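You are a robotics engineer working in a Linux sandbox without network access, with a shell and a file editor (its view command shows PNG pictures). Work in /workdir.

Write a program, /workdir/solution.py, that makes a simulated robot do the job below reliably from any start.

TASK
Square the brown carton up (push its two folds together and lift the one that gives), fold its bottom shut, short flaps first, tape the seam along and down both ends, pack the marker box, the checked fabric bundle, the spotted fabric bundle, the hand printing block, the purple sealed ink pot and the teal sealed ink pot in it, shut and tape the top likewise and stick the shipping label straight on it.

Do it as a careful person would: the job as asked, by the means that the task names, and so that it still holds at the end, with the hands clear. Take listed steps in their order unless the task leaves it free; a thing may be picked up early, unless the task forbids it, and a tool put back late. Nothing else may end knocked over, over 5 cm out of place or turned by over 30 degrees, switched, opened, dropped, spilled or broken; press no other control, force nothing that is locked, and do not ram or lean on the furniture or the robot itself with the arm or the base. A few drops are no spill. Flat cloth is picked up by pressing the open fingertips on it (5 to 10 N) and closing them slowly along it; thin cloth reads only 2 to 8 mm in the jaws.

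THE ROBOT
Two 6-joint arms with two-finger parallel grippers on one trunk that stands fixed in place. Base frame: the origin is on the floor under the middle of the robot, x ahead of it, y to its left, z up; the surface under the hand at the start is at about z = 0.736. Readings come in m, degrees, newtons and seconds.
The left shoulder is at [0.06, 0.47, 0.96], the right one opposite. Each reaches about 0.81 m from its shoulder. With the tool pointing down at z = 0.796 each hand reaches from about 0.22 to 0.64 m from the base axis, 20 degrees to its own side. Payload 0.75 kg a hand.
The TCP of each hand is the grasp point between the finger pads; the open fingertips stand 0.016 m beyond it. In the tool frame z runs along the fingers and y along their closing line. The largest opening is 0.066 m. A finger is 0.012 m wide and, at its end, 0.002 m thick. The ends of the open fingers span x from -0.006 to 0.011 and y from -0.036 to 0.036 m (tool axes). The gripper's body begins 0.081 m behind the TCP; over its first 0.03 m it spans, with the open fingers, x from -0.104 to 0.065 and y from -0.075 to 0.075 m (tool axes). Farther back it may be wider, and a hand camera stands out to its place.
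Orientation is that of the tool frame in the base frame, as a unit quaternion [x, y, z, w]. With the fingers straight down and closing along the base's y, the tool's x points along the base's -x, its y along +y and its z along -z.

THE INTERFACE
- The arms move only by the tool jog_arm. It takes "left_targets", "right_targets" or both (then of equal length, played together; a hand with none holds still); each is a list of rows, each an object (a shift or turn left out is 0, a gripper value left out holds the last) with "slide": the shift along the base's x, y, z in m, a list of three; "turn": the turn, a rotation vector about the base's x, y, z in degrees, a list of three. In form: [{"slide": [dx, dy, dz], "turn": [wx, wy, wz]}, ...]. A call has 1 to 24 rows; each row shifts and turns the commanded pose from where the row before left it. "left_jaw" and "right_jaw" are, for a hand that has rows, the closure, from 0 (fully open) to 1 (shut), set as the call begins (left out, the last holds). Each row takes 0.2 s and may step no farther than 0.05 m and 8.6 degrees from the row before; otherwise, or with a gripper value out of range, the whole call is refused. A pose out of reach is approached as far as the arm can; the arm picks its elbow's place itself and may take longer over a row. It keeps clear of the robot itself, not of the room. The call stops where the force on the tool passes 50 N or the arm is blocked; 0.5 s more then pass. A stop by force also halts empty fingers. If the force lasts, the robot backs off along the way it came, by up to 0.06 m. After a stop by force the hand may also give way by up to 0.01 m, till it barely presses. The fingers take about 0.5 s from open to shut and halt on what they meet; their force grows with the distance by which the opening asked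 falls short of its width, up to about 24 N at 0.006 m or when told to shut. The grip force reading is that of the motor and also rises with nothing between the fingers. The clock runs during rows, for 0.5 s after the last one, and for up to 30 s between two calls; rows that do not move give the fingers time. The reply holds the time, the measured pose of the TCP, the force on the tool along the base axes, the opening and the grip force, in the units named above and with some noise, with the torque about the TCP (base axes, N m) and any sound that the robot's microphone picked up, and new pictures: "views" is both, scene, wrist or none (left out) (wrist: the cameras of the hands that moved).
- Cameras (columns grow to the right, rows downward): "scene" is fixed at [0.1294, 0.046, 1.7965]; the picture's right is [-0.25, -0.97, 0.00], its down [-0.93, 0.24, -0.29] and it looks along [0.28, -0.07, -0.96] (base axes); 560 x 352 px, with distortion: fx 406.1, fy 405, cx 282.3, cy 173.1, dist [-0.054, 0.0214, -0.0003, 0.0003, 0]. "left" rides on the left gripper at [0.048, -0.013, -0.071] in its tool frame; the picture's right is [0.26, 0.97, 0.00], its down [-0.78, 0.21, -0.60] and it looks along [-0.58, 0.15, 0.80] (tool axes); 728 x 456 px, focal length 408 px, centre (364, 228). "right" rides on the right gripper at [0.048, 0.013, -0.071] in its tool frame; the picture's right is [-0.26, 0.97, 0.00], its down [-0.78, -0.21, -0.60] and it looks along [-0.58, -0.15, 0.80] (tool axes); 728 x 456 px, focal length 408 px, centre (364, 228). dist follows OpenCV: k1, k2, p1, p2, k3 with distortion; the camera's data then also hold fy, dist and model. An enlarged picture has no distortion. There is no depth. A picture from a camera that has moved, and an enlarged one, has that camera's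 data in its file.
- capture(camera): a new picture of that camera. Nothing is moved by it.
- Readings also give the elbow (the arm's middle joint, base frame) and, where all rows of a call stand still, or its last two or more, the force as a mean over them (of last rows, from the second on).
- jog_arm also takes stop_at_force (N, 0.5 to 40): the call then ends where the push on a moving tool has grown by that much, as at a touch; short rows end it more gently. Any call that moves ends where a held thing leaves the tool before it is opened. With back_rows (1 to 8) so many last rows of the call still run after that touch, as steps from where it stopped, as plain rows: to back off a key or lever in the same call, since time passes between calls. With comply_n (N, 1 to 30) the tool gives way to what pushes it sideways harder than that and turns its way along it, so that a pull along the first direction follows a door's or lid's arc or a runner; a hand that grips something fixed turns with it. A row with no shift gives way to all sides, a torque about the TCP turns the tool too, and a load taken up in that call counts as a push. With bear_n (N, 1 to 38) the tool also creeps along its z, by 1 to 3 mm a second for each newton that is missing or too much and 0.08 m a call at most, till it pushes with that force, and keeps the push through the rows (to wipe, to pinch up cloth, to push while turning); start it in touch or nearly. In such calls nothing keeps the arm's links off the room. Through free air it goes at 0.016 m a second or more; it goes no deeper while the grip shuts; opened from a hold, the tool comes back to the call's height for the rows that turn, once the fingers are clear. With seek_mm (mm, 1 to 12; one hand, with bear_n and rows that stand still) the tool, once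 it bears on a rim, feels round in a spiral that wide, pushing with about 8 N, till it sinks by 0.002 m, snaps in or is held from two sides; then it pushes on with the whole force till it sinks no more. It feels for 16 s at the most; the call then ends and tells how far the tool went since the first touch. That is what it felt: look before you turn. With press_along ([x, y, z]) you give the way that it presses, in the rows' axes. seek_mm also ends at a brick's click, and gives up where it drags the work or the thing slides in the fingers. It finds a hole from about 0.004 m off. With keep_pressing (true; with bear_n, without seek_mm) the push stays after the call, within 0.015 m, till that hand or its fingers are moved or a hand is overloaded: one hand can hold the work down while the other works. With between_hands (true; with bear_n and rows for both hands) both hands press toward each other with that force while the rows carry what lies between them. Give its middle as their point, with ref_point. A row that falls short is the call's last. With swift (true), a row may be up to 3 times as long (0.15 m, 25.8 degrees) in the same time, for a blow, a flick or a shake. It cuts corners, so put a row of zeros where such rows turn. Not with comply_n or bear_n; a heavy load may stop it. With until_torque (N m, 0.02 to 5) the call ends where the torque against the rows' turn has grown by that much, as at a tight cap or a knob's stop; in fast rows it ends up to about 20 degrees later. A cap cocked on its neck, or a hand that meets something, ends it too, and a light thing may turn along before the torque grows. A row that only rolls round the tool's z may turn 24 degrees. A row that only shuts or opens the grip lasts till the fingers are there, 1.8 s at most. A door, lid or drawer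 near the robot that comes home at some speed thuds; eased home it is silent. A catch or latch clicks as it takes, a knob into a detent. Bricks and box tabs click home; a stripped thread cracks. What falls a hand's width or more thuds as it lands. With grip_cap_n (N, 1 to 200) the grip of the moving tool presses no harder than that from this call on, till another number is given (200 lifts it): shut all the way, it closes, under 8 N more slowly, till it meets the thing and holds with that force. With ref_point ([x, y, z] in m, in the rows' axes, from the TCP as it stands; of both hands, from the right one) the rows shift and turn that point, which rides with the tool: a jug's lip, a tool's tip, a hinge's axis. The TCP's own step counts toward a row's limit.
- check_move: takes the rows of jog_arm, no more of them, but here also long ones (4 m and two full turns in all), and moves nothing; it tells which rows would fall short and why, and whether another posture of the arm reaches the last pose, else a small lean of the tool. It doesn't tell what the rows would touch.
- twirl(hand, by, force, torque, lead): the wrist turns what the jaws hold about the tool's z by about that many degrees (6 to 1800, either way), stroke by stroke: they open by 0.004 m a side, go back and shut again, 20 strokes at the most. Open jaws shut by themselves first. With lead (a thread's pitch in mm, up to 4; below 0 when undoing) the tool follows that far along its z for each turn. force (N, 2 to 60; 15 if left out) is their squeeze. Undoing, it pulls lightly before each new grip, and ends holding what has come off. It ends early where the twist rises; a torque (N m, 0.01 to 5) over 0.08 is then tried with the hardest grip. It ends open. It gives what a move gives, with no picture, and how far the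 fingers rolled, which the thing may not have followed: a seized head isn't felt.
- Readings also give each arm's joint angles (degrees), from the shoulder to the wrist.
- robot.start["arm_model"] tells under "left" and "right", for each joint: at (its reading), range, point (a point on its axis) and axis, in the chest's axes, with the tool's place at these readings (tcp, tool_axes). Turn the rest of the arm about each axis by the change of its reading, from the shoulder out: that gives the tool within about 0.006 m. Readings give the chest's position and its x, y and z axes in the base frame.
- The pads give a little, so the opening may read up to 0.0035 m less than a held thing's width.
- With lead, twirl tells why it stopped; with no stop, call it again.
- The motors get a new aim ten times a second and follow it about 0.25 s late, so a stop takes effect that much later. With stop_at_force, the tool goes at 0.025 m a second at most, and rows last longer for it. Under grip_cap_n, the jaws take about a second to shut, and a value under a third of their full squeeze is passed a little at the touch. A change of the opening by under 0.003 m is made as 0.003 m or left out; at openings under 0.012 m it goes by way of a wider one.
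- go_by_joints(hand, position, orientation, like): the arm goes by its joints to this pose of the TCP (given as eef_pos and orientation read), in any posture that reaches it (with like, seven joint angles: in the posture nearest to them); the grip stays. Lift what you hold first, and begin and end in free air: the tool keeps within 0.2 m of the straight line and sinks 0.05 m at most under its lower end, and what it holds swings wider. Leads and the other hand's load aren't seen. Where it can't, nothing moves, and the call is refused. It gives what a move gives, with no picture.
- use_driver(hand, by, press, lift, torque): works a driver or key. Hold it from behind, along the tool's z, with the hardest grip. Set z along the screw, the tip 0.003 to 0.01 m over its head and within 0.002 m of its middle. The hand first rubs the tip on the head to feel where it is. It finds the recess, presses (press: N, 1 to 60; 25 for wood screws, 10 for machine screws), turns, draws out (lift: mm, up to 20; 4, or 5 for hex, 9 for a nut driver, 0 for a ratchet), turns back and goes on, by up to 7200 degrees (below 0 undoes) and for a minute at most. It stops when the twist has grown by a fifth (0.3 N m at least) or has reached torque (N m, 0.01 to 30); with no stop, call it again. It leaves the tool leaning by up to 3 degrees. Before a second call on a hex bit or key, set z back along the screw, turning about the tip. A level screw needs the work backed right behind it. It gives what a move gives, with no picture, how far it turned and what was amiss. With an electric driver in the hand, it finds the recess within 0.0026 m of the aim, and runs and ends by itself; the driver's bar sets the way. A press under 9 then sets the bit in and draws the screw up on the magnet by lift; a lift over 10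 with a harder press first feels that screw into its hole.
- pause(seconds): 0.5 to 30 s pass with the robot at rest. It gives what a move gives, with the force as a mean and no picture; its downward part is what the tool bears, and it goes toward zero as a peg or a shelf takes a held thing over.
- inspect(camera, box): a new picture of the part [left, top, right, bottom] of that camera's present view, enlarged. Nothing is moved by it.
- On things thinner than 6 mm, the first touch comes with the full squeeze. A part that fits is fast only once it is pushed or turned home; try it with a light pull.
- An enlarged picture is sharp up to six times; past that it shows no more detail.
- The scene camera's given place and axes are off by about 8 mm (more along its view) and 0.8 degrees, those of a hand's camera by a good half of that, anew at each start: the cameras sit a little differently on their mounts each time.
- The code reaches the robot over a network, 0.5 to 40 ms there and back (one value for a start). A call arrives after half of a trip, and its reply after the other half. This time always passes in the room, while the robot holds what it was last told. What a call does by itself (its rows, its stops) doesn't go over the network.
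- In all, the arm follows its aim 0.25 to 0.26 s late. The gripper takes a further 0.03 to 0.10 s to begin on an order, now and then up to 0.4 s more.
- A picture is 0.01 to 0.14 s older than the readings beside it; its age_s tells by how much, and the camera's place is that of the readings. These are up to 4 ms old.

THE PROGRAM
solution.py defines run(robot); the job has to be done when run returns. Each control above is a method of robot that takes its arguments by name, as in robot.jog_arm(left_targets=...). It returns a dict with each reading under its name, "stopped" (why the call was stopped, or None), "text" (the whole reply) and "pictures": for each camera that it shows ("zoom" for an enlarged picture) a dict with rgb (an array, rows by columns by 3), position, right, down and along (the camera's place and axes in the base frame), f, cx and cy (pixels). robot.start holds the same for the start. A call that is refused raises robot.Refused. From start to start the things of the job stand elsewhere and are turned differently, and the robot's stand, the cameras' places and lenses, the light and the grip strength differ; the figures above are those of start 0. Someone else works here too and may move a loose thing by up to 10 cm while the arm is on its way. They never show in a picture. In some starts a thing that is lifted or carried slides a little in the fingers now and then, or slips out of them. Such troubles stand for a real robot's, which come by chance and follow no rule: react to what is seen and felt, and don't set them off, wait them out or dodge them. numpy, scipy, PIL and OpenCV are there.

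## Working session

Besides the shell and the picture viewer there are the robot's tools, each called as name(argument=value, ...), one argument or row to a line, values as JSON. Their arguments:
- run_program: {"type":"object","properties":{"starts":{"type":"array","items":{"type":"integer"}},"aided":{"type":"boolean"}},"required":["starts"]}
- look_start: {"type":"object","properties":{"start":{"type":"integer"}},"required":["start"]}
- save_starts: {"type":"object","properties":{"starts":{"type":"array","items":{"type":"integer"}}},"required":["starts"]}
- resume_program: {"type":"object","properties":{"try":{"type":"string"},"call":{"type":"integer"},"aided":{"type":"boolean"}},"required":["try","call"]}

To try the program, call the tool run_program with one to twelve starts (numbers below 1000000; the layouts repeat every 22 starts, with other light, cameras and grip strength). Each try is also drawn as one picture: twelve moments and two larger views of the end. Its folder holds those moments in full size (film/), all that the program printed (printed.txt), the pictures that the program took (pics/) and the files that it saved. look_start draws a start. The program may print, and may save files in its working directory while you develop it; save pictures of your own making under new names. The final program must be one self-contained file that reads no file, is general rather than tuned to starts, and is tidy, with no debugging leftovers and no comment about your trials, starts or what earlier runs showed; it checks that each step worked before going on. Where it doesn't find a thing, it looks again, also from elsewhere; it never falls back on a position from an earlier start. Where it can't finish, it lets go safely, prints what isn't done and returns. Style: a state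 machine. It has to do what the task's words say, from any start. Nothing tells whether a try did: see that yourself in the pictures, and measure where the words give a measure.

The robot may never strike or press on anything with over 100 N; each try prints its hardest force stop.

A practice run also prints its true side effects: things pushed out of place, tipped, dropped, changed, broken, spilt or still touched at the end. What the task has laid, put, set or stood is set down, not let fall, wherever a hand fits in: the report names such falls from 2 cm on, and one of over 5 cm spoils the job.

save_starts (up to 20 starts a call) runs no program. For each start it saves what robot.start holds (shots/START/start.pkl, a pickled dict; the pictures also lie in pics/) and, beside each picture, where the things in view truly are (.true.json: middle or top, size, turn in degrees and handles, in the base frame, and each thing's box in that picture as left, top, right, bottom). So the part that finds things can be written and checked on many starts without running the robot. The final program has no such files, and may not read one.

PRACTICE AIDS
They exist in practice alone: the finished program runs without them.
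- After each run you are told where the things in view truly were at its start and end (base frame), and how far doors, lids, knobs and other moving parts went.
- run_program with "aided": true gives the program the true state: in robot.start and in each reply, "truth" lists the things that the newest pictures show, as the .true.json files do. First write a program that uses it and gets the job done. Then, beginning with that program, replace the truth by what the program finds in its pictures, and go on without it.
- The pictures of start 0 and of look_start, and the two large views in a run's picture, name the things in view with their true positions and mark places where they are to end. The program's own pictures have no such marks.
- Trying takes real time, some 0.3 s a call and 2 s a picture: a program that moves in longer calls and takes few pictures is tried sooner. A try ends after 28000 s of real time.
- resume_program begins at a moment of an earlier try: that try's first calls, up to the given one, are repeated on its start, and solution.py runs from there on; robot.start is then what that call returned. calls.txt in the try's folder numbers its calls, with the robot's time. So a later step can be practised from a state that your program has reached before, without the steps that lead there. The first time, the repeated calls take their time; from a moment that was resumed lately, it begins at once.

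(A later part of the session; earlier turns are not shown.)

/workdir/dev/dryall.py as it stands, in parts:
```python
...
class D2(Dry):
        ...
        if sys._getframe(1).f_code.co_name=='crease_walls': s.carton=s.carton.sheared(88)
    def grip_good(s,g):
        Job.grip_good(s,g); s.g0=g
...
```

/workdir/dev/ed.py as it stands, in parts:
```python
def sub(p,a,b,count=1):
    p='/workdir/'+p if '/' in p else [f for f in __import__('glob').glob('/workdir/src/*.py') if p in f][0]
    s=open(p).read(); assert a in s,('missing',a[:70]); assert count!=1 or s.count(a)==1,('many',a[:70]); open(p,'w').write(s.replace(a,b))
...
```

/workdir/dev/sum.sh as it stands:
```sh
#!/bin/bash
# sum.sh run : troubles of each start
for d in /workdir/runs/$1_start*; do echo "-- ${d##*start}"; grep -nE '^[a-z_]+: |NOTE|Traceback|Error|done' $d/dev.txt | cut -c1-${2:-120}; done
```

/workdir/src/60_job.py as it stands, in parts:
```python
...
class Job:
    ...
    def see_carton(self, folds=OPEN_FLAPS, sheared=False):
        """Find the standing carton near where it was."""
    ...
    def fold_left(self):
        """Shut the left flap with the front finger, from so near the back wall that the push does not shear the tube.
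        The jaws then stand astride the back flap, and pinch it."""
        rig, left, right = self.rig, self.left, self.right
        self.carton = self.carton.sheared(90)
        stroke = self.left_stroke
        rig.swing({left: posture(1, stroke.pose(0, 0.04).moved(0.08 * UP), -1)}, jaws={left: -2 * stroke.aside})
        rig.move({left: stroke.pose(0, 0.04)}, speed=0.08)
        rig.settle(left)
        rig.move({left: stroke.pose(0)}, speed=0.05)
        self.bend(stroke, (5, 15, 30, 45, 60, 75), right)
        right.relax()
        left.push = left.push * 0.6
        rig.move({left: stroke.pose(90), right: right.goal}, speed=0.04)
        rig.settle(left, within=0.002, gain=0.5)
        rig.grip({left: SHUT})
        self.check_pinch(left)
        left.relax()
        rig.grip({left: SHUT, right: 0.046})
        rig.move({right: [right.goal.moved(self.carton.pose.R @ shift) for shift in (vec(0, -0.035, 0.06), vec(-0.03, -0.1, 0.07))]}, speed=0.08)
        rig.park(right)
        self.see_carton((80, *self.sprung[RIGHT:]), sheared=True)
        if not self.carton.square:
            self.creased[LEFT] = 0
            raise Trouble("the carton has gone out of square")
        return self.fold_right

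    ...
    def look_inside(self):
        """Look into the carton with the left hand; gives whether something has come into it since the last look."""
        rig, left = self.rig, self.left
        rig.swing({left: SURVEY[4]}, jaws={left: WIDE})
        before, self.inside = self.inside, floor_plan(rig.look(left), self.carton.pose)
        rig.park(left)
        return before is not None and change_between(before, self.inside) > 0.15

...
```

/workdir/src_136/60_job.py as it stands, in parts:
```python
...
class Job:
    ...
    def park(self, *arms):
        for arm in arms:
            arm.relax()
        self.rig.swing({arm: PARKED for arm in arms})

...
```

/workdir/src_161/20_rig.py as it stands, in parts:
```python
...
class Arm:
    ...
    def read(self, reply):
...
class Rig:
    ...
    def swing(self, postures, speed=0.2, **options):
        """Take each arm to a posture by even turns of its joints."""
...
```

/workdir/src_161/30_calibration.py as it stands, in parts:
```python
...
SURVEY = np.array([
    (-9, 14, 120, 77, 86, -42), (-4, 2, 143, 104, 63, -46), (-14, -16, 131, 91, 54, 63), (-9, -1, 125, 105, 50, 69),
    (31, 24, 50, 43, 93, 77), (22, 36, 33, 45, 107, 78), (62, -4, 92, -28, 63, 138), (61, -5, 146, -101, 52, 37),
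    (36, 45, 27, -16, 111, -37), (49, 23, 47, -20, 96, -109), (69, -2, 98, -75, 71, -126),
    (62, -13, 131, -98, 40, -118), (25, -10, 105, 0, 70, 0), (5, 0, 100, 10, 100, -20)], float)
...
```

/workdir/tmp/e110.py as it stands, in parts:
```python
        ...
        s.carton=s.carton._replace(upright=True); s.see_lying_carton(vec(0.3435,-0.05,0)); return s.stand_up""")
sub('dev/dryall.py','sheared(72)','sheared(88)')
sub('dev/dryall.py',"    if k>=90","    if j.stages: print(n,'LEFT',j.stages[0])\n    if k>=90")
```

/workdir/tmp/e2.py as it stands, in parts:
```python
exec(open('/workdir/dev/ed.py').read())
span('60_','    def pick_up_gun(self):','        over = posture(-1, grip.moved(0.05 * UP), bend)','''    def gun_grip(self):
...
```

```bash
cd /workdir; cat > tmp/e1.py <<'E'
exec(open('/workdir/dev/ed.py').read())
sub('60','''        rig.park(right)
        self.look_inside()
''','''        rig.park(right)
        self.see_carton()
        self.look_inside()
''')
sub('dev/dryall.py','    def grip_good(s,g):','''    def look_inside(s):
        s.rig.swing({s.left:SURVEY[4]}); s.rig.park(s.left); return True
    def grip_good(s,g):''')
E
python3 tmp/e1.py; python3 dev/dryall.py 99 | tail; dev/mk.sh "SNAPS=('fold_back','tape_far_end'); STOP=None"; sed -n '/    def line_up/,/    def brace/p' src/60_job.py | head -150
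```

```text
13 stand_up       t=361 | R q2 18 q4 12 rng 7 jump 8
13 stow_good      t=499 | L q2 36 q4 83 rng 12 jump 7
done
    def line_up(self):
        """Take the flat carton between the hands, where they have room, and slide it straight before the robot."""
        rig, arms, site = self.rig, self.rig.arms, self.crease_site
        self.see_flat_carton()
        yaw = bearing(-self.carton.pose.R[:, 2])
        crease = level(self.carton.middle) - (HALF_LONG - HALF_WIDE) * heading(yaw + 90) + BOARD * UP

        def stations(along):
            start, end = crease + along * heading(yaw), site + along * X
            return [(start + (end - start) * done, yaw * (1 - done)) for done in np.linspace(0, 1, 6)]

        def room(along):
            return min(0.012, *(self.room_at_folds(p + self.table * UP, turn) for p, turn in stations(along))) - 0.02 * abs(along)

        way = stations(max(np.arange(-0.1, 0.041, 0.01), key=room))
        crease, end = way[0][0], way[-1][0]
        for arm in arms:
            arm.push_point = TIP + arm.side * WIDE / 2 * Y
        over = self.at_folds(crease + 0.1 * UP, yaw, gap=0.008)
        rig.swing({arm: posture(arm.side, pose) for arm, pose in over.items()}, jaws=dict.fromkeys(arms, WIDE))
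        rig.settle(*arms, within=0.002)
        self.confirm_carton()
        rig.move(self.at_folds(crease + 0.01 * UP, yaw, gap=0.008), speed=0.06)
        rig.settle(*arms)
        self.feel_table({arm: pose.moved((arm.table - pose.at(*arm.push_point)[2]) * UP) for arm, pose in over.items()})
        rig.move(self.at_folds(crease + 0.001 * UP, yaw, gap=0.008), speed=0.02)
        rig.move(self.at_folds(crease, yaw), speed=0.02)
        self.squeeze([(crease, yaw)], 4)
        span = self.squeeze(way[1:], 4, speed=0.03)
        if abs(span - 2 * (HALF_LONG + HALF_WIDE)) > 0.013:
            raise Trouble("the carton is not between the hands")
        for arm in arms:
            arm.relax()
        for place in (end + 0.003 * UP, site + 0.004 * UP, site):
            rig.move(self.at_folds(place, 0, gap=0.006), speed=0.03)
        return self.square_up

    def square_up(self):
        """Push the two folds together, lift them until the carton is square, and lay it down again."""
        rig, arms, site = self.rig, self.rig.arms, self.crease_site

        def squeeze(corners, force, seat=0):
            return self.squeeze([(site, 0, corner) for corner in corners], force, seat)

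        rig.settle(*arms)
        flat = [squeeze([2], force) for force in (0, 5, 9)][-1]
        squeeze([6, 12, 18], 9)
        if not any(flat - squeeze([18], force) > 0.002 + 0.00005 * force for force in (14, 18, 22, 25)):
            squeeze([18], 9)
            squeeze([12, 6, 2], 5)
            raise Trouble("the folds do not give")
        for corner, force in ((18, 12), (22, 10), (30, 8)):
            squeeze([corner], force)
        site = vec(LYING_X, *site[1:])
        lack = 0.0
        for corners, force, seat in (([30], 7, 1), ([38], 5, 5), ([50], 3, 7), ([62], 2, 8), ([70, 78], 2, 8), ([87], 2, 8),
                                     ([96], 2, 8), ([87, 78], 2, 8), ([64, 50], 2, 8), ([40], 2, 8)):
            wanting = sum(arm.lag() @ (-arm.side * Y) + 0.001 for arm in arms) / sum(arm.give(Y) for arm in arms)
            lack = np.clip(lack + 0.7 * wanting, -5, 3)
            squeeze(corners, force + lack, seat)
        for arm in arms:
            arm.relax()
        rig.move({arm: [arm.goal.moved(vec(0, 0.02 * arm.side, 0)), arm.goal.moved(vec(0, 0.06 * arm.side, 0.025))] for arm in arms}, speed=0.05)
        rig.move({arm: arm.goal.moved(0.13 * UP) for arm in arms})
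        rig.park(*arms)
        self.see_lying_carton(site + vec(0, 0.05, self.table + 0.05), 30)
        if self.carton.corner < 18:
            raise Trouble("the carton has sprung flat again")
        return self.stand_up

    def stand_up(self):
        """Take the lying carton by the upper flap of its near end and stand it on its far end."""
        rig, right = self.rig, self.right
        square = self.carton.sheared(90)
        pinch = square.back_pinch(-28)
        pinch = pinch.moved((square.back_pinch(0).p[2] - pinch.p[2]) * UP)
        before = pinch.moved(-0.055 * pinch.R[:, 2])
        rig.swing({right: posture(-1, before.moved(0.1 * UP), -1)}, jaws={right: 0.056})
        rig.move({right: before})
        self.confirm_carton()
        rig.move({right: pinch}, speed=0.08)
        rig.grip({right: SHUT})
        rig.move({right: square.back_pinch(-18)}, speed=0.05)
        self.check_pinch(right)
        site = self.standing_sites[self.carton.upright]
        site = site.moved((right.table - site.p[2]) * UP)
        rig.cross(right, standing_track(right.goal_q, self.carton, site))
        rig.settle(right)
        self.carton = square._replace(pose=site)
        rig.move({right: [self.carton.back_pinch(0).moved(height * UP) for height in (0.008, -0.002)]}, speed=0.03)
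        rig.move({right: self.carton.back_pinch(-3).moved(max(-right.lag()[2], 0) * UP)}, speed=0.03)
        self.check_pinch(right)
        self.see_carton(sheared=not self.carton.upright)
        self.end_stage()
        return self.let_go if self.carton.upright else self.crease_walls

    def crease_walls(self):
        """The open tube springs back askew: shear it well past square by its long flaps, so that it stays open."""
        rig, left, right = self.rig, self.left, self.right
        start, back = self.carton, right.goal
        rig.swing({left: posture(1, start.front_pinch.moved(0.07 * UP), -1)}, jaws={left: 0.03})
        rig.settle(left)
        rig.move({left: start.front_pinch}, speed=0.06)
        rig.grip({left: SHUT})
        self.check_pinch(left)

        def shift(corner):
            y = start.sheared(90).pose.p[1]
            return (np.interp(corner, [min(start.corner, 80), 90, 140], [y, FOLDING_Y, FOLDING_Y + 0.025]) - y) * Y

        for corners, force in (((58, 74, 90), 1.4), ((105, 120, 130, 140), 2.6), ((120, 105, 88), 0)):
            for arm in rig.arms:
                arm.push_point, arm.push = TIP, -arm.side * force * start.pose.R[:, 1]
            rig.move({left: [start.sheared(corner).front_pinch.moved(shift(corner)) for corner in corners],
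                      right: [back.moved(shift(corner)) for corner in corners]}, speed=0.06)
        rig.grip({left: 0.03})
        rig.move({left: [left.goal.moved(vec(0, aside, 0.06)) for aside in (0.01, 0.16)]}, speed=0.1)
        self.carton = start._replace(pose=start.pose.moved(shift(90)))
        self.see_carton(sheared=True)
        if not self.carton.square:
            raise Trouble("the carton does not stay square")
        return self.fold_left

    def review_tube(self):
        """See whether the open tube lies or stands."""
        self.withdraw(*self.rig.arms)
        view, spot = self.spot_carton(0.05)
        evidence = view.evidence(CARD) - 0.2

        def standing(x, y, yaw, corner):
            return Carton(placed(x, y, self.table, yaw), corner, False)

        def lying_down(x, y, yaw, corner):
            return Carton(lying(x, y, self.table, yaw, max(corner, 2)), max(corner, 2), False)

        def merit(carton):
            return np.vdot(evidence, outline(view, carton.pieces()))

        def fitted(shape):
            guesses = itertools.product(*(spot[:2, None] + np.arange(-0.05, 0.04, 0.02)), range(-24, 25, 12), range(10, 101, 18))
            for guess in sorted(guesses, key=lambda guess: -merit(shape(*guess)))[:3]:
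                yield shape(*fit([view], CARD, lambda *numbers: shape(*numbers).pieces(), guess, (0.012, 0.012, 6, 8)))

        self.carton = max(*fitted(lying_down), *fitted(standing), key=merit)
        self.check_carton(view, self.carton.pieces())
        if self.carton.pose.R[2, 2] < 0.5:
            return self.line_up
        self.end_stage()
        return self.brace
```

run_program(
  starts=[79,81,82,83,84,85,86,87,88,89,90,91],
  aided=true,
)

```text
start 79: the program ran to its end; ended at 1233 s after 834 calls; force stops 0; side effects: none; picture: runs/162_start79/film.png
truly, at the start (base frame, m): brown carton middle [0.461, 0.088, 0.744], turned -82.0 degrees; marker box middle [0.685, 0.385, 0.752], turned -125.0 degrees; brown carton inside top [0.417, 0.082, 0.831], turned -82.0 degrees; checked fabric bundle middle [0.4, 0.452, 0.758], turned -44.0 degrees; spotted fabric bundle middle [0.533, 0.433, 0.758], turned -87.0 degrees; hand printing block middle [0.588, 0.298, 0.764], turned -86.0 degrees; sealed ink pot middle [0.398, 0.33, 0.763], turned -79.0 degrees; sealed ink pot middle [0.473, 0.328, 0.763], turned -64.0 degrees; shipping label middle [0.616, -0.44, 0.817], turned -111.0 degrees; brown carton left bottom flap middle [0.367, 0.11, 0.751], turned to 0.0 degrees (shut 90.0, open 0.0); brown carton left wall middle [0.456, 0.123, 0.751], turned to 2.0 degrees (shut 90.0, open 0.0); brown carton front bottom flap middle [0.369, 0.074, 0.744], turned to 0.0 degrees (shut 90.0, open 0.0); brown carton back bottom flap middle [0.393, -0.094, 0.754], turned to 0.0 degrees (shut 90.0, open 0.0); brown carton left top flap middle [0.545, 0.136, 0.751], turned to 0.0 degrees (shut 90.0, open 0.0); brown carton back wall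 middle [0.486, -0.08, 0.754], turned to 178.0 degrees (shut 90.0, open 0.0); brown carton front top flap middle [0.554, 0.102, 0.744], turned to 0.0 degrees (shut 90.0, open 0.0)
truly, at the end (base frame, m): brown carton middle [0.504, 0.018, 0.795], turned -39.0 degrees; shipping label middle [0.417, -0.08, 0.847], turned -128.0 degrees
truly, parts that move: brown carton left bottom flap turns from 90 (shut) to 0 (open) degrees: 0 at the start, 0 to 92.9 on the way, 89.7 at the end; brown carton left wall turns from 90 (shut) to 0 (open) degrees: 2 at the start, 2 to 135 on the way, 89.3 at the end; brown carton front bottom flap turns from 90 (shut) to 0 (open) degrees: 0 at the start, -1 to 90.3 on the way, 90 at the end; brown carton back bottom flap turns from 90 (shut) to 0 (open) degrees: 0 at the start, -11.5 to 90.3 on the way, 90 at the end; brown carton left top flap turns from 90 (shut) to 0 (open) degrees: 0 at the start, -0.3 to 91.6 on the way, 89.9 at the end; brown carton back wall turns from 90 (shut) to 0 (open) degrees: 178 at the start, 45 to 178 on the way, 90.7 at the end; brown carton front top flap turns from 90 (shut) to 0 (open) degrees: 0 at the start, -14 to 90.3 on the way, 90.2 at the end; brown carton back top flap turns from 90 (shut) to 0 (open) degrees: 0 at the start, -1.5 to 90.3 on the way, 90.2 at the end

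start 81: the program ran to its end; ended at 1271 s after 872 calls; force stops 0; side effects: none; picture: runs/162_start81/film.png
truly, at the start (base frame, m): brown carton middle [0.468, 0.003, 0.737], turned -96.0 degrees; marker box middle [0.664, 0.209, 0.745], turned -100.0 degrees; brown carton inside top [0.423, 0.007, 0.823], turned -96.0 degrees; checked fabric bundle middle [0.417, 0.299, 0.751], turned -91.0 degrees; spotted fabric bundle middle [0.561, 0.285, 0.751], turned -91.0 degrees; hand printing block middle [0.561, 0.184, 0.756], turned -88.0 degrees; sealed ink pot middle [0.382, 0.202, 0.755], turned -76.0 degrees; sealed ink pot middle [0.472, 0.193, 0.755], turned -76.0 degrees; shipping label middle [0.41, -0.534, 0.81], turned -96.0 degrees; brown carton front bottom flap middle [0.374, 0.012, 0.737], turned to 0.0 degrees (shut 90.0, open 0.0); brown carton back bottom flap middle [0.358, -0.157, 0.747], turned to 0.0 degrees (shut 90.0, open 0.0); brown carton left bottom flap middle [0.382, 0.046, 0.744], turned to 0.0 degrees (shut 90.0, open 0.0); brown carton back wall middle [0.451, -0.166, 0.747], turned to 178.0 degrees (shut 90.0, open 0.0); brown carton left wall middle [0.471, 0.038, 0.744], turned to 2.0 degrees (shut 90.0, open 0.0); brown carton left top flap middle [0.561, 0.029, 0.744], turned to 0.0 degrees (shut 90.0, open 0.0); brown carton front top flap middle [0.561, -0.007, 0.737], turned to 0.0 degrees (shut 90.0, open 0.0)
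truly, at the end (base frame, m): brown carton middle [0.458, 0.038, 0.787], turned -37.0 degrees; shipping label middle [0.392, -0.077, 0.84], turned -127.0 degrees; label feeder middle [0.436, -0.537, 0.772], turned -96.0 degrees; red tape gun middle [0.464, -0.386, 0.764], turned -2.0 degrees
truly, parts that move: brown carton front bottom flap turns from 90 (shut) to 0 (open) degrees: 0 at the start, -1.2 to 90.3 on the way, 90 at the end; brown carton back bottom flap turns from 90 (shut) to 0 (open) degrees: 0 at the start, -8.9 to 90.3 on the way, 90 at the end; brown carton left bottom flap turns from 90 (shut) to 0 (open) degrees: 0 at the start, 0 to 90.1 on the way, 89.7 at the end; brown carton back wall turns from 90 (shut) to 0 (open) degrees: 178 at the start, 45 to 178 on the way, 90.7 at the end; brown carton left wall turns from 90 (shut) to 0 (open) degrees: 2 at the start, 2 to 135 on the way, 89.3 at the end; brown carton left top flap turns from 90 (shut) to 0 (open) degrees: 0 at the start, -1.2 to 91.4 on the way, 89.9 at the end; brown carton front top flap turns from 90 (shut) to 0 (open) degrees: 0 at the start, -9.2 to 90.3 on the way, 90.2 at the end; brown carton back top flap turns from 90 (shut) to 0 (open) degrees: 0 at the start, -1.8 to 90.3 on the way, 90.2 at the end

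start 82: the program ran to its end; ended at 1385 s after 926 calls; force stops 0; side effects: none; picture: runs/162_start82/film.png
truly, at the start (base frame, m): brown carton middle [0.451, 0.045, 0.735], turned -92.0 degrees; marker box middle [0.633, 0.264, 0.743], turned -96.0 degrees; brown carton inside top [0.407, 0.046, 0.821], turned -92.0 degrees; checked fabric bundle middle [0.381, 0.337, 0.749], turned -87.0 degrees; spotted fabric bundle middle [0.526, 0.332, 0.749], turned -87.0 degrees; hand printing block middle [0.532, 0.232, 0.754], turned -84.0 degrees; sealed ink pot middle [0.352, 0.238, 0.753], turned -72.0 degrees; sealed ink pot middle [0.442, 0.235, 0.753], turned -72.0 degrees; shipping label middle [0.429, -0.495, 0.808], turned -92.0 degrees; brown carton back bottom flap middle [0.352, -0.122, 0.744], turned to 0.0 degrees (shut 90.0, open 0.0); brown carton front bottom flap middle [0.358, 0.048, 0.735], turned to 0.0 degrees (shut 90.0, open 0.0); brown carton back wall middle [0.446, -0.125, 0.744], turned to 178.0 degrees (shut 90.0, open 0.0); brown carton left bottom flap middle [0.363, 0.082, 0.741], turned to 0.0 degrees (shut 90.0, open 0.0); brown carton left wall middle [0.452, 0.08, 0.741], turned to 2.0 degrees (shut 90.0, open 0.0); brown carton back top flap middle [0.54, -0.128, 0.744], turned to 0.0 degrees (shut 90.0, open 0.0); brown carton front top flap middle [0.545, 0.042, 0.735], turned to 0.0 degrees (shut 90.0, open 0.0)
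truly, at the end (base frame, m): brown carton middle [0.463, 0.029, 0.785], turned -39.0 degrees; shipping label middle [0.397, -0.084, 0.838], turned -128.0 degrees; label feeder middle [0.457, -0.496, 0.77], turned -93.0 degrees
truly, parts that move: brown carton back bottom flap turns from 90 (shut) to 0 (open) degrees: 0 at the start, -11.7 to 90.3 on the way, 90 at the end; brown carton front bottom flap turns from 90 (shut) to 0 (open) degrees: 0 at the start, -2.4 to 90.3 on the way, 90 at the end; brown carton back wall turns from 90 (shut) to 0 (open) degrees: 178 at the start, 45 to 178 on the way, 90.3 at the end; brown carton left bottom flap turns from 90 (shut) to 0 (open) degrees: 0 at the start, 0 to 92.3 on the way, 89.7 at the end; brown carton left wall turns from 90 (shut) to 0 (open) degrees: 2 at the start, 2 to 135 on the way, 89.7 at the end; brown carton back top flap turns from 90 (shut) to 0 (open) degrees: 0 at the start, -0.9 to 90.3 on the way, 90.2 at the end; brown carton front top flap turns from 90 (shut) to 0 (open) degrees: 0 at the start, -16.7 to 90.3 on the way, 90.2 at the end; brown carton right wall turns from 90 (shut) to 0 (open) degrees: 2 at the start, 2 to 135 on the way, 89.7 at the end

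start 83: the program ran to its end; ended at 1239 s after 839 calls; force stops 0; side effects: none; picture: runs/162_start83/film.png
truly, at the start (base frame, m): brown carton middle [0.421, -0.04, 0.736], turned -84.0 degrees; marker box middle [0.666, 0.229, 0.744], turned -85.0 degrees; brown carton inside top [0.377, -0.045, 0.823], turned -84.0 degrees; checked fabric bundle middle [0.398, 0.3, 0.75], turned -62.0 degrees; spotted fabric bundle middle [0.549, 0.275, 0.75], turned -67.0 degrees; hand printing block middle [0.58, 0.154, 0.756], turned -113.0 degrees; sealed ink pot middle [0.391, 0.181, 0.755], turned -66.0 degrees; sealed ink pot middle [0.472, 0.196, 0.755], turned -102.0 degrees; shipping label middle [0.41, -0.586, 0.809], turned -67.0 degrees; brown carton front bottom flap middle [0.328, -0.051, 0.736], turned to 0.0 degrees (shut 90.0, open 0.0); brown carton left bottom flap middle [0.328, -0.015, 0.743], turned to 0.0 degrees (shut 90.0, open 0.0); brown carton left wall middle [0.418, -0.005, 0.743], turned to 2.0 degrees (shut 90.0, open 0.0); brown carton back bottom flap middle [0.347, -0.22, 0.746], turned to 0.0 degrees (shut 90.0, open 0.0); brown carton back wall middle [0.44, -0.209, 0.746], turned to 178.0 degrees (shut 90.0, open 0.0); brown carton left top flap middle [0.507, 0.005, 0.743], turned to 0.0 degrees (shut 90.0, open 0.0); brown carton front top flap middle [0.515, -0.03, 0.736], turned to 0.0 degrees (shut 90.0, open 0.0)
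truly, at the end (base frame, m): brown carton middle [0.46, 0.032, 0.787], turned -38.0 degrees; shipping label middle [0.401, -0.094, 0.839], turned -128.0 degrees; label feeder middle [0.434, -0.576, 0.772], turned -67.0 degrees; red tape gun middle [0.479, -0.399, 0.763], turned -11.0 degrees
truly, parts that move: brown carton front bottom flap turns from 90 (shut) to 0 (open) degrees: 0 at the start, -2 to 90.3 on the way, 90 at the end; brown carton left bottom flap turns from 90 (shut) to 0 (open) degrees: 0 at the start, 0 to 93.1 on the way, 89.7 at the end; brown carton left wall turns from 90 (shut) to 0 (open) degrees: 2 at the start, 2 to 135 on the way, 89 at the end; brown carton back bottom flap turns from 90 (shut) to 0 (open) degrees: 0 at the start, -9.2 to 90.3 on the way, 90 at the end; brown carton back wall turns from 90 (shut) to 0 (open) degrees: 178 at the start, 45 to 178 on the way, 91 at the end; brown carton left top flap turns from 90 (shut) to 0 (open) degrees: 0 at the start, -1.2 to 90.8 on the way, 89.9 at the end; brown carton front top flap turns from 90 (shut) to 0 (open) degrees: 0 at the start, -9.3 to 90.3 on the way, 90.2 at the end; brown carton back top flap turns from 90 (shut) to 0 (open) degrees: 0 at the start, -0.9 to 90.3 on the way, 90.2 at the end

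start 84: the program ran to its end; ended at 1245 s after 829 calls; force stops 0; side effects: none; picture: runs/162_start84/film.png
truly, at the start (base frame, m): brown carton middle [0.445, 0.008, 0.736], turned -95.0 degrees; marker box middle [0.64, 0.216, 0.744], turned -99.0 degrees; brown carton inside top [0.401, 0.012, 0.822], turned -95.0 degrees; checked fabric bundle middle [0.392, 0.304, 0.75], turned -90.0 degrees; spotted fabric bundle middle [0.536, 0.291, 0.75], turned -90.0 degrees; hand printing block middle [0.537, 0.191, 0.755], turned -87.0 degrees; sealed ink pot middle [0.358, 0.207, 0.754], turned -75.0 degrees; sealed ink pot middle [0.448, 0.199, 0.754], turned -75.0 degrees; shipping label middle [0.39, -0.529, 0.809], turned -95.0 degrees; brown carton back bottom flap middle [0.336, -0.152, 0.745], turned to 0.0 degrees (shut 90.0, open 0.0); brown carton front bottom flap middle [0.352, 0.017, 0.736], turned to 0.0 degrees (shut 90.0, open 0.0); brown carton left bottom flap middle [0.359, 0.052, 0.742], turned to 0.0 degrees (shut 90.0, open 0.0); brown carton back wall middle [0.429, -0.161, 0.745], turned to 178.0 degrees (shut 90.0, open 0.0); brown carton left wall middle [0.448, 0.043, 0.742], turned to 2.0 degrees (shut 90.0, open 0.0); brown carton back top flap middle [0.523, -0.169, 0.745], turned to 0.0 degrees (shut 90.0, open 0.0); brown carton front top flap middle [0.539, 0.0, 0.736], turned to 0.0 degrees (shut 90.0, open 0.0)
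truly, at the end (base frame, m): brown carton middle [0.466, 0.028, 0.786], turned -40.0 degrees; shipping label middle [0.397, -0.084, 0.839], turned -130.0 degrees; label feeder middle [0.416, -0.531, 0.771], turned -95.0 degrees; red tape gun middle [0.445, -0.383, 0.763], turned -4.0 degrees
truly, parts that move: brown carton back bottom flap turns from 90 (shut) to 0 (open) degrees: 0 at the start, -11.9 to 90.3 on the way, 90 at the end; brown carton front bottom flap turns from 90 (shut) to 0 (open) degrees: 0 at the start, -1.1 to 90.3 on the way, 90 at the end; brown carton left bottom flap turns from 90 (shut) to 0 (open) degrees: 0 at the start, 0 to 91.9 on the way, 89.7 at the end; brown carton back wall turns from 90 (shut) to 0 (open) degrees: 178 at the start, 45 to 178 on the way, 90.2 at the end; brown carton left wall turns from 90 (shut) to 0 (open) degrees: 2 at the start, 2 to 135 on the way, 89.8 at the end; brown carton back top flap turns from 90 (shut) to 0 (open) degrees: 0 at the start, -1.1 to 90.3 on the way, 90.2 at the end; brown carton front top flap turns from 90 (shut) to 0 (open) degrees: 0 at the start, -17.5 to 90.3 on the way, 90.2 at the end; brown carton right wall turns from 90 (shut) to 0 (open) degrees: 2 at the start, 2 to 135 on the way, 89.8 at the end

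start 85: the program ran to its end; ended at 1305 s after 893 calls; force stops 0; side effects: none; picture: runs/162_start85/film.png
truly, at the start (base frame, m): brown carton middle [0.453, 0.072, 0.745], turned -89.0 degrees; marker box middle [0.623, 0.3, 0.753], turned -93.0 degrees; brown carton inside top [0.408, 0.071, 0.832], turned -89.0 degrees; checked fabric bundle middle [0.367, 0.36, 0.759], turned -84.0 degrees; spotted fabric bundle middle [0.512, 0.363, 0.759], turned -84.0 degrees; hand printing block middle [0.524, 0.263, 0.765], turned -81.0 degrees; sealed ink pot middle [0.344, 0.26, 0.764], turned -69.0 degrees; sealed ink pot middle [0.434, 0.262, 0.764], turned -69.0 degrees; shipping label middle [0.459, -0.468, 0.818], turned -89.0 degrees; brown carton back bottom flap middle [0.362, -0.1, 0.755], turned to 0.0 degrees (shut 90.0, open 0.0); brown carton back wall middle [0.456, -0.098, 0.755], turned to 178.0 degrees (shut 90.0, open 0.0); brown carton front bottom flap middle [0.359, 0.07, 0.745], turned to 0.0 degrees (shut 90.0, open 0.0); brown carton left bottom flap middle [0.362, 0.105, 0.752], turned to 0.0 degrees (shut 90.0, open 0.0); brown carton left wall middle [0.452, 0.107, 0.752], turned to 2.0 degrees (shut 90.0, open 0.0); brown carton back top flap middle [0.55, -0.096, 0.755], turned to 0.0 degrees (shut 90.0, open 0.0); brown carton front top flap middle [0.547, 0.074, 0.745], turned to 0.0 degrees (shut 90.0, open 0.0)
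truly, at the end (base frame, m): brown carton middle [0.458, 0.041, 0.796], turned -38.0 degrees; shipping label middle [0.395, -0.076, 0.848], turned -127.0 degrees; label feeder middle [0.485, -0.467, 0.781], turned -89.0 degrees
truly, parts that move: brown carton back bottom flap turns from 90 (shut) to 0 (open) degrees: 0 at the start, -7.9 to 90.3 on the way, 90 at the end; brown carton back wall turns from 90 (shut) to 0 (open) degrees: 178 at the start, 45 to 178 on the way, 91.3 at the end; brown carton front bottom flap turns from 90 (shut) to 0 (open) degrees: 0 at the start, -2.8 to 90.3 on the way, 90 at the end; brown carton left bottom flap turns from 90 (shut) to 0 (open) degrees: 0 at the start, 0 to 90.3 on the way, 89.7 at the end; brown carton left wall turns from 90 (shut) to 0 (open) degrees: 2 at the start, 2 to 135 on the way, 88.7 at the end; brown carton back top flap turns from 90 (shut) to 0 (open) degrees: 0 at the start, -0.7 to 90.3 on the way, 90.2 at the end; brown carton front top flap turns from 90 (shut) to 0 (open) degrees: 0 at the start, -12.7 to 90.3 on the way, 90.1 at the end; brown carton right bottom flap turns from 90 (shut) to 0 (open) degrees: -0 at the start, -1.2 to 90 on the way, 89.7 at the end

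start 86: the program ran to its end; ended at 1224 s after 835 calls; force stops 0; side effects: none; picture: runs/162_start86/film.png
truly, at the start (base frame, m): brown carton middle [0.464, 0.014, 0.743], turned -95.0 degrees; marker box middle [0.657, 0.224, 0.751], turned -99.0 degrees; brown carton inside top [0.42, 0.017, 0.83], turned -95.0 degrees; checked fabric bundle middle [0.408, 0.309, 0.757], turned -90.0 degrees; spotted fabric bundle middle [0.552, 0.298, 0.757], turned -90.0 degrees; hand printing block middle [0.554, 0.197, 0.763], turned -87.0 degrees; sealed ink pot middle [0.375, 0.211, 0.762], turned -75.0 degrees; sealed ink pot middle [0.465, 0.204, 0.762], turned -75.0 degrees; shipping label middle [0.416, -0.524, 0.817], turned -95.0 degrees; brown carton back bottom flap middle [0.357, -0.148, 0.753], turned to 0.0 degrees (shut 90.0, open 0.0); brown carton back wall middle [0.451, -0.156, 0.753], turned to 178.0 degrees (shut 90.0, open 0.0); brown carton front bottom flap middle [0.371, 0.021, 0.743], turned to 0.0 degrees (shut 90.0, open 0.0); brown carton left bottom flap middle [0.378, 0.056, 0.75], turned to 0.0 degrees (shut 90.0, open 0.0); brown carton left wall middle [0.467, 0.049, 0.75], turned to 2.0 degrees (shut 90.0, open 0.0); brown carton back top flap middle [0.544, -0.163, 0.753], turned to 0.0 degrees (shut 90.0, open 0.0); brown carton front top flap middle [0.558, 0.006, 0.743], turned to 0.0 degrees (shut 90.0, open 0.0)
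truly, at the end (base frame, m): brown carton middle [0.468, 0.032, 0.794], turned -38.0 degrees; shipping label middle [0.4, -0.087, 0.847], turned -128.0 degrees; label feeder middle [0.442, -0.526, 0.779], turned -95.0 degrees; red tape gun middle [0.461, -0.373, 0.77], turned 3.0 degrees
truly, parts that move: brown carton back bottom flap turns from 90 (shut) to 0 (open) degrees: 0 at the start, -9.4 to 90.3 on the way, 90 at the end; brown carton back wall turns from 90 (shut) to 0 (open) degrees: 178 at the start, 45 to 178 on the way, 90.7 at the end; brown carton front bottom flap turns from 90 (shut) to 0 (open) degrees: 0 at the start, -2.3 to 90.3 on the way, 90 at the end; brown carton left bottom flap turns from 90 (shut) to 0 (open) degrees: 0 at the start, 0 to 95 on the way, 89.7 at the end; brown carton left wall turns from 90 (shut) to 0 (open) degrees: 2 at the start, 2 to 135 on the way, 89.3 at the end; brown carton back top flap turns from 90 (shut) to 0 (open) degrees: 0 at the start, -1.3 to 90.3 on the way, 90.2 at the end; brown carton front top flap turns from 90 (shut) to 0 (open) degrees: 0 at the start, -9.6 to 90.3 on the way, 90.2 at the end; brown carton right top flap turns from 90 (shut) to 0 (open) degrees: -0 at the start, -0 to 90 on the way, 89.9 at the end

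start 87: the program ran to its end; ended at 1267 s after 856 calls; force stops 0; side effects: none; picture: runs/162_start87/film.png
truly, at the start (base frame, m): brown carton middle [0.445, 0.079, 0.737], turned -88.0 degrees; marker box middle [0.613, 0.309, 0.745], turned -92.0 degrees; brown carton inside top [0.4, 0.078, 0.824], turned -88.0 degrees; checked fabric bundle middle [0.356, 0.367, 0.751], turned -83.0 degrees; spotted fabric bundle middle [0.501, 0.371, 0.751], turned -83.0 degrees; hand printing block middle [0.514, 0.271, 0.757], turned -80.0 degrees; sealed ink pot middle [0.334, 0.266, 0.756], turned -68.0 degrees; sealed ink pot middle [0.424, 0.269, 0.756], turned -68.0 degrees; shipping label middle [0.455, -0.461, 0.81], turned -88.0 degrees; brown carton back bottom flap middle [0.356, -0.093, 0.747], turned to 0.0 degrees (shut 90.0, open 0.0); brown carton front bottom flap middle [0.351, 0.077, 0.737], turned to 0.0 degrees (shut 90.0, open 0.0); brown carton left bottom flap middle [0.354, 0.112, 0.744], turned to 0.0 degrees (shut 90.0, open 0.0); brown carton back wall middle [0.449, -0.091, 0.747], turned to 178.0 degrees (shut 90.0, open 0.0); brown carton left wall middle [0.444, 0.114, 0.744], turned to 2.0 degrees (shut 90.0, open 0.0); brown carton back top flap middle [0.543, -0.088, 0.747], turned to 0.0 degrees (shut 90.0, open 0.0); brown carton front top flap middle [0.538, 0.082, 0.737], turned to 0.0 degrees (shut 90.0, open 0.0)
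truly, at the end (base frame, m): brown carton middle [0.463, 0.043, 0.788], turned -36.0 degrees; shipping label middle [0.39, -0.064, 0.84], turned -125.0 degrees; label feeder middle [0.481, -0.46, 0.773], turned -88.0 degrees
truly, parts that move: brown carton back bottom flap turns from 90 (shut) to 0 (open) degrees: 0 at the start, -11.9 to 90.3 on the way, 90 at the end; brown carton front bottom flap turns from 90 (shut) to 0 (open) degrees: 0 at the start, -1.9 to 90.3 on the way, 90 at the end; brown carton left bottom flap turns from 90 (shut) to 0 (open) degrees: 0 at the start, 0 to 97.6 on the way, 89.7 at the end; brown carton back wall turns from 90 (shut) to 0 (open) degrees: 178 at the start, 45 to 178 on the way, 90.5 at the end; brown carton left wall turns from 90 (shut) to 0 (open) degrees: 2 at the start, 2 to 135 on the way, 89.5 at the end; brown carton back top flap turns from 90 (shut) to 0 (open) degrees: 0 at the start, -0.7 to 90.3 on the way, 90.2 at the end; brown carton front top flap turns from 90 (shut) to 0 (open) degrees: 0 at the start, -10.1 to 90.3 on the way, 90.2 at the end; brown carton left top flap turns from 90 (shut) to 0 (open) degrees: 0 at the start, -1.2 to 95.3 on the way, 89.9 at the end

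start 88: the program ran to its end; ended at 1213 s after 817 calls; force stops 0; side effects: none; picture: runs/162_start88/film.png
truly, at the start (base frame, m): brown carton middle [0.433, 0.046, 0.738], turned -90.0 degrees; marker box middle [0.609, 0.271, 0.746], turned -94.0 degrees; brown carton inside top [0.388, 0.047, 0.824], turned -90.0 degrees; checked fabric bundle middle [0.354, 0.337, 0.752], turned -85.0 degrees; spotted fabric bundle middle [0.499, 0.336, 0.752], turned -85.0 degrees; hand printing block middle [0.509, 0.236, 0.757], turned -82.0 degrees; sealed ink pot middle [0.329, 0.237, 0.756], turned -70.0 degrees; sealed ink pot middle [0.419, 0.237, 0.756], turned -70.0 degrees; shipping label middle [0.425, -0.494, 0.811], turned -90.0 degrees; brown carton back bottom flap middle [0.338, -0.123, 0.747], turned to 0.0 degrees (shut 90.0, open 0.0); brown carton back wall middle [0.432, -0.123, 0.747], turned to 178.0 degrees (shut 90.0, open 0.0); brown carton front bottom flap middle [0.339, 0.047, 0.738], turned to 0.0 degrees (shut 90.0, open 0.0); brown carton left bottom flap middle [0.343, 0.082, 0.744], turned to 0.0 degrees (shut 90.0, open 0.0); brown carton left wall middle [0.433, 0.082, 0.744], turned to 2.0 degrees (shut 90.0, open 0.0); brown carton back top flap middle [0.526, -0.124, 0.747], turned to 0.0 degrees (shut 90.0, open 0.0); brown carton front top flap middle [0.527, 0.046, 0.738], turned to 0.0 degrees (shut 90.0, open 0.0)
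truly, at the end (base frame, m): brown carton middle [0.465, 0.03, 0.788], turned -38.0 degrees; shipping label middle [0.399, -0.083, 0.841], turned -126.0 degrees; label feeder middle [0.451, -0.494, 0.773], turned -90.0 degrees
truly, parts that move: brown carton back bottom flap turns from 90 (shut) to 0 (open) degrees: 0 at the start, -10.3 to 90.3 on the way, 90 at the end; brown carton back wall turns from 90 (shut) to 0 (open) degrees: 178 at the start, 45 to 178 on the way, 91 at the end; brown carton front bottom flap turns from 90 (shut) to 0 (open) degrees: 0 at the start, -1 to 90.3 on the way, 90 at the end; brown carton left bottom flap turns from 90 (shut) to 0 (open) degrees: 0 at the start, 0 to 92.6 on the way, 89.7 at the end; brown carton left wall turns from 90 (shut) to 0 (open) degrees: 2 at the start, 2 to 135 on the way, 89 at the end; brown carton back top flap turns from 90 (shut) to 0 (open) degrees: 0 at the start, -1 to 90.3 on the way, 90.2 at the end; brown carton front top flap turns from 90 (shut) to 0 (open) degrees: 0 at the start, -16.4 to 90.3 on the way, 90.2 at the end; brown carton right wall turns from 90 (shut) to 0 (open) degrees: 2 at the start, 2 to 135 on the way, 89 at the end

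start 89: the program ran to its end; ended at 1276 s after 871 calls; force stops 0; side effects: none; picture: runs/162_start89/film.png
truly, at the start (base frame, m): brown carton middle [0.454, 0.067, 0.736], turned -85.0 degrees; marker box middle [0.611, 0.305, 0.744], turned -89.0 degrees; brown carton inside top [0.41, 0.064, 0.822], turned -85.0 degrees; checked fabric bundle middle [0.352, 0.35, 0.75], turned -80.0 degrees; spotted fabric bundle middle [0.496, 0.361, 0.75], turned -80.0 degrees; hand printing block middle [0.514, 0.262, 0.755], turned -77.0 degrees; sealed ink pot middle [0.335, 0.248, 0.754], turned -65.0 degrees; sealed ink pot middle [0.425, 0.255, 0.754], turned -65.0 degrees; shipping label middle [0.492, -0.472, 0.809], turned -85.0 degrees; brown carton back bottom flap middle [0.374, -0.11, 0.745], turned to 0.0 degrees (shut 90.0, open 0.0); brown carton front bottom flap middle [0.361, 0.06, 0.736], turned to 0.0 degrees (shut 90.0, open 0.0); brown carton left bottom flap middle [0.362, 0.095, 0.743], turned to 0.0 degrees (shut 90.0, open 0.0); brown carton back wall middle [0.468, -0.102, 0.745], turned to 178.0 degrees (shut 90.0, open 0.0); brown carton left wall middle [0.452, 0.102, 0.743], turned to 2.0 degrees (shut 90.0, open 0.0); tissue paper pack middle [0.536, 0.56, 0.749], turned -83.0 degrees; brown carton back top flap middle [0.561, -0.095, 0.745], turned to 0.0 degrees (shut 90.0, open 0.0)
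truly, at the end (base frame, m): brown carton middle [0.461, 0.034, 0.786], turned -38.0 degrees; shipping label middle [0.394, -0.078, 0.839], turned -126.0 degrees; label feeder middle [0.518, -0.47, 0.771], turned -85.0 degrees
truly, parts that move: brown carton back bottom flap turns from 90 (shut) to 0 (open) degrees: 0 at the start, -11.5 to 90.3 on the way, 90 at the end; brown carton front bottom flap turns from 90 (shut) to 0 (open) degrees: 0 at the start, -1.5 to 90.3 on the way, 90 at the end; brown carton left bottom flap turns from 90 (shut) to 0 (open) degrees: 0 at the start, 0 to 95.5 on the way, 89.7 at the end; brown carton back wall turns from 90 (shut) to 0 (open) degrees: 178 at the start, 45 to 178 on the way, 90.6 at the end; brown carton left wall turns from 90 (shut) to 0 (open) degrees: 2 at the start, 2 to 135 on the way, 89.4 at the end; brown carton back top flap turns from 90 (shut) to 0 (open) degrees: 0 at the start, -1.2 to 90.3 on the way, 90.2 at the end; brown carton front top flap turns from 90 (shut) to 0 (open) degrees: 0 at the start, -16.5 to 90.3 on the way, 90.1 at the end; brown carton left top flap turns from 90 (shut) to 0 (open) degrees: 0 at the start, -1.3 to 95.2 on the way, 89.9 at the end

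start 90: the program ran to its end; ended at 1261 s after 833 calls; force stops 0; side effects: none; picture: runs/162_start90/film.png
truly, at the start (base frame, m): brown carton middle [0.464, 0.062, 0.736], turned -87.0 degrees; marker box middle [0.626, 0.296, 0.744], turned -91.0 degrees; brown carton inside top [0.419, 0.06, 0.823], turned -87.0 degrees; checked fabric bundle middle [0.368, 0.347, 0.75], turned -82.0 degrees; spotted fabric bundle middle [0.513, 0.355, 0.75], turned -82.0 degrees; hand printing block middle [0.528, 0.256, 0.756], turned -79.0 degrees; sealed ink pot middle [0.348, 0.246, 0.755], turned -67.0 degrees; sealed ink pot middle [0.438, 0.251, 0.755], turned -67.0 degrees; shipping label middle [0.489, -0.477, 0.809], turned -87.0 degrees; brown carton back bottom flap middle [0.379, -0.113, 0.746], turned to 0.0 degrees (shut 90.0, open 0.0); brown carton back wall middle [0.473, -0.108, 0.746], turned to 178.0 degrees (shut 90.0, open 0.0); brown carton front bottom flap middle [0.37, 0.057, 0.736], turned to 0.0 degrees (shut 90.0, open 0.0); brown carton left bottom flap middle [0.372, 0.092, 0.743], turned to 0.0 degrees (shut 90.0, open 0.0); brown carton left wall middle [0.462, 0.097, 0.743], turned to 2.0 degrees (shut 90.0, open 0.0); brown carton back top flap middle [0.567, -0.102, 0.746], turned to 0.0 degrees (shut 90.0, open 0.0); brown carton front top flap middle [0.557, 0.067, 0.736], turned to 0.0 degrees (shut 90.0, open 0.0)
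truly, at the end (base frame, m): brown carton middle [0.456, 0.031, 0.787], turned -37.0 degrees; shipping label middle [0.388, -0.08, 0.839], turned -126.0 degrees; label feeder middle [0.515, -0.476, 0.772], turned -87.0 degrees
truly, parts that move: brown carton back bottom flap turns from 90 (shut) to 0 (open) degrees: 0 at the start, -8.8 to 90.3 on the way, 90 at the end; brown carton back wall turns from 90 (shut) to 0 (open) degrees: 178 at the start, 45 to 178 on the way, 90.8 at the end; brown carton front bottom flap turns from 90 (shut) to 0 (open) degrees: 0 at the start, -1.6 to 90.3 on the way, 90 at the end; brown carton left bottom flap turns from 90 (shut) to 0 (open) degrees: 0 at the start, 0 to 93.7 on the way, 89.7 at the end; brown carton left wall turns from 90 (shut) to 0 (open) degrees: 2 at the start, 2 to 135 on the way, 89.2 at the end; brown carton back top flap turns from 90 (shut) to 0 (open) degrees: 0 at the start, -0.9 to 90.3 on the way, 90.2 at the end; brown carton front top flap turns from 90 (shut) to 0 (open) degrees: 0 at the start, -8.5 to 90.3 on the way, 90.1 at the end; brown carton right bottom flap turns from 90 (shut) to 0 (open) degrees: -0 at the start, -1 to 93.9 on the way, 89.7 at the end

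start 91: the program ran to its end; ended at 1283 s after 860 calls; force stops 0; side effects: none; picture: runs/162_start91/film.png
truly, at the start (base frame, m): brown carton middle [0.456, 0.062, 0.742], turned -102.0 degrees; marker box middle [0.657, 0.293, 0.751], turned -104.0 degrees; brown carton inside top [0.412, 0.071, 0.829], turned -102.0 degrees; checked fabric bundle middle [0.325, 0.412, 0.757], turned -70.0 degrees; spotted fabric bundle middle [0.51, 0.44, 0.757], turned -100.0 degrees; hand printing block middle [0.497, 0.31, 0.762], turned -96.0 degrees; sealed ink pot middle [0.335, 0.31, 0.761], turned -51.0 degrees; sealed ink pot middle [0.427, 0.311, 0.761], turned -79.0 degrees; shipping label middle [0.462, -0.485, 0.816], turned -81.0 degrees; brown carton back bottom flap middle [0.33, -0.085, 0.752], turned to 0.0 degrees (shut 90.0, open 0.0); brown carton back wall middle [0.421, -0.104, 0.752], turned to 178.0 degrees (shut 90.0, open 0.0); brown carton front bottom flap middle [0.364, 0.081, 0.742], turned to 0.0 degrees (shut 90.0, open 0.0); brown carton left bottom flap middle [0.375, 0.115, 0.749], turned to 0.0 degrees (shut 90.0, open 0.0); brown carton left wall middle [0.463, 0.097, 0.749], turned to 2.0 degrees (shut 90.0, open 0.0); brown carton back top flap middle [0.513, -0.123, 0.752], turned to 0.0 degrees (shut 90.0, open 0.0); brown carton front top flap middle [0.548, 0.043, 0.742], turned to 0.0 degrees (shut 90.0, open 0.0)
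truly, at the end (base frame, m): brown carton middle [0.462, 0.029, 0.793], turned -38.0 degrees; shipping label middle [0.395, -0.095, 0.846], turned -128.0 degrees; label feeder middle [0.488, -0.481, 0.778], turned -81.0 degrees
truly, parts that move: brown carton back bottom flap turns from 90 (shut) to 0 (open) degrees: 0 at the start, -8.9 to 90.3 on the way, 90 at the end; brown carton back wall turns from 90 (shut) to 0 (open) degrees: 178 at the start, 45 to 178 on the way, 90.2 at the end; brown carton front bottom flap turns from 90 (shut) to 0 (open) degrees: 0 at the start, -1.7 to 90.3 on the way, 90 at the end; brown carton left bottom flap turns from 90 (shut) to 0 (open) degrees: 0 at the start, 0 to 95 on the way, 89.7 at the end; brown carton left wall turns from 90 (shut) to 0 (open) degrees: 2 at the start, 2 to 135 on the way, 89.8 at the end; brown carton back top flap turns from 90 (shut) to 0 (open) degrees: 0 at the start, -1.6 to 90.3 on the way, 90.2 at the end; brown carton front top flap turns from 90 (shut) to 0 (open) degrees: 0 at the start, -9.5 to 90.3 on the way, 90.2 at the end; brown carton right top flap turns from 90 (shut) to 0 (open) degrees: -0 at the start, -0 to 90 on the way, 90 at the end
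```

```bash
cd /workdir; dev/sum.sh 162; for d in runs/162_start*; do echo ${d##*start} $(grep -o "change .*" $d/dev.txt | cut -d' ' -f2); done
```

```text
-- 79
165:   833 done [-7. -5. -2.] 1 0 [-2. -2.] op 0.0101 e [-1.  1.  1.]
167:All done.
-- 81
68:draw_good_near: the left hand cannot reach [0.67 0.24 0.76]
181:   871 done [-1.  0. -2.] 0 0 [-2. -2.] op 0.0101 e [-1. -2. -0.]
183:All done.
-- 82
44:put_gun_back: stopped in row 16 (right hand): the held thing left the tool; the commanded pose is now the measured on
50:311 NOTE heard: thud
51:tidy_gun: stopped in row 5 (right hand): the held thing left the tool; the commanded pose is now the measured one
91:take_good: the marker box has been moved
197:   925 done [-3.  2. -2.] 1 0 [-3. -2.] op 0.01 e [-1.  1.  2.]
199:All done.
-- 83
170:   838 done [-4. -4.  1.] 0 0 [1. 1.] op 0.0099 e [-3.  1. -0.]
172:All done.
-- 84
170:   828 done [-3. -0. -0.] 0 0 [-1. -0.] op 0.0101 e [-2. -0.  2.]
172:All done.
-- 85
9:square_up: the folds do not give
51:333 NOTE heard: thud
52:put_gun_back: stopped in row 8 (right hand): the held thing left the tool; the commanded pose is now the measured one
100:take_good: the spotted fabric bundle has been moved
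188:   892 done [-8.  7. -1.] 1 0 [-1. -1.] op 0.0099 e [-2. -0.  0.]
190:All done.
-- 86
170:   834 done [3. 1. 1.] 0 0 [-0.  1.] op 0.0099 e [-0.  1. -0.]
172:All done.
-- 87
76:take_good: the checked fabric bundle has been moved
173:   855 done [-7.  4. -3.] 2 0 [-3. -3.] op 0.0099 e [ 0. -0. -1.]
175:All done.
-- 88
165:   816 done [-1.  4. -1.] 3 0 [-2. -1.] op 0.01 e [-1.  1.  0.]
167:All done.
-- 89
9:square_up: the folds do not give
172:   870 done [-2.  1. -1.] 2 0 [-2. -1.] op 0.0101 e [-0. -0.  0.]
174:All done.
-- 90
68:take_good: stopped in row 5 (left hand): the held thing left the tool; the commanded pose is now the measured one
174:   832 done [-3. -3. -2.] 0 0 [-2. -1.] op 0.0099 e [-2.  1. -0.]
176:All done.
-- 91
72:take_good: the marker box has been moved
178:   859 done [ 3. -6. -0.] 0 0 [-1. -0.] op 0.0101 e [ 0.  0. -0.]
180:All done.
79 1.00 1.00 1.00 0.93 1.00 1.00
81 1.00 1.00 1.00 0.85 1.00 1.00
82 1.00 1.00 1.00 0.93 1.00 1.00
83 1.00 1.00 1.00 0.98 1.00 1.00
84 1.00 1.00 1.00 0.72 1.00 1.00
85 1.00 1.00 1.00 0.91 1.00 1.00
86 1.00 1.00 1.00 0.97 1.00 1.00
87 1.00 1.00 1.00 1.00 1.00 1.00
88 1.00 1.00 1.00 0.81 1.00 1.00
89 1.00 1.00 1.00 0.69 1.00 1.00
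90 1.00 1.00 1.00 0.89 1.00 1.00
91 1.00 1.00 1.00 1.00 1.00 1.00
```

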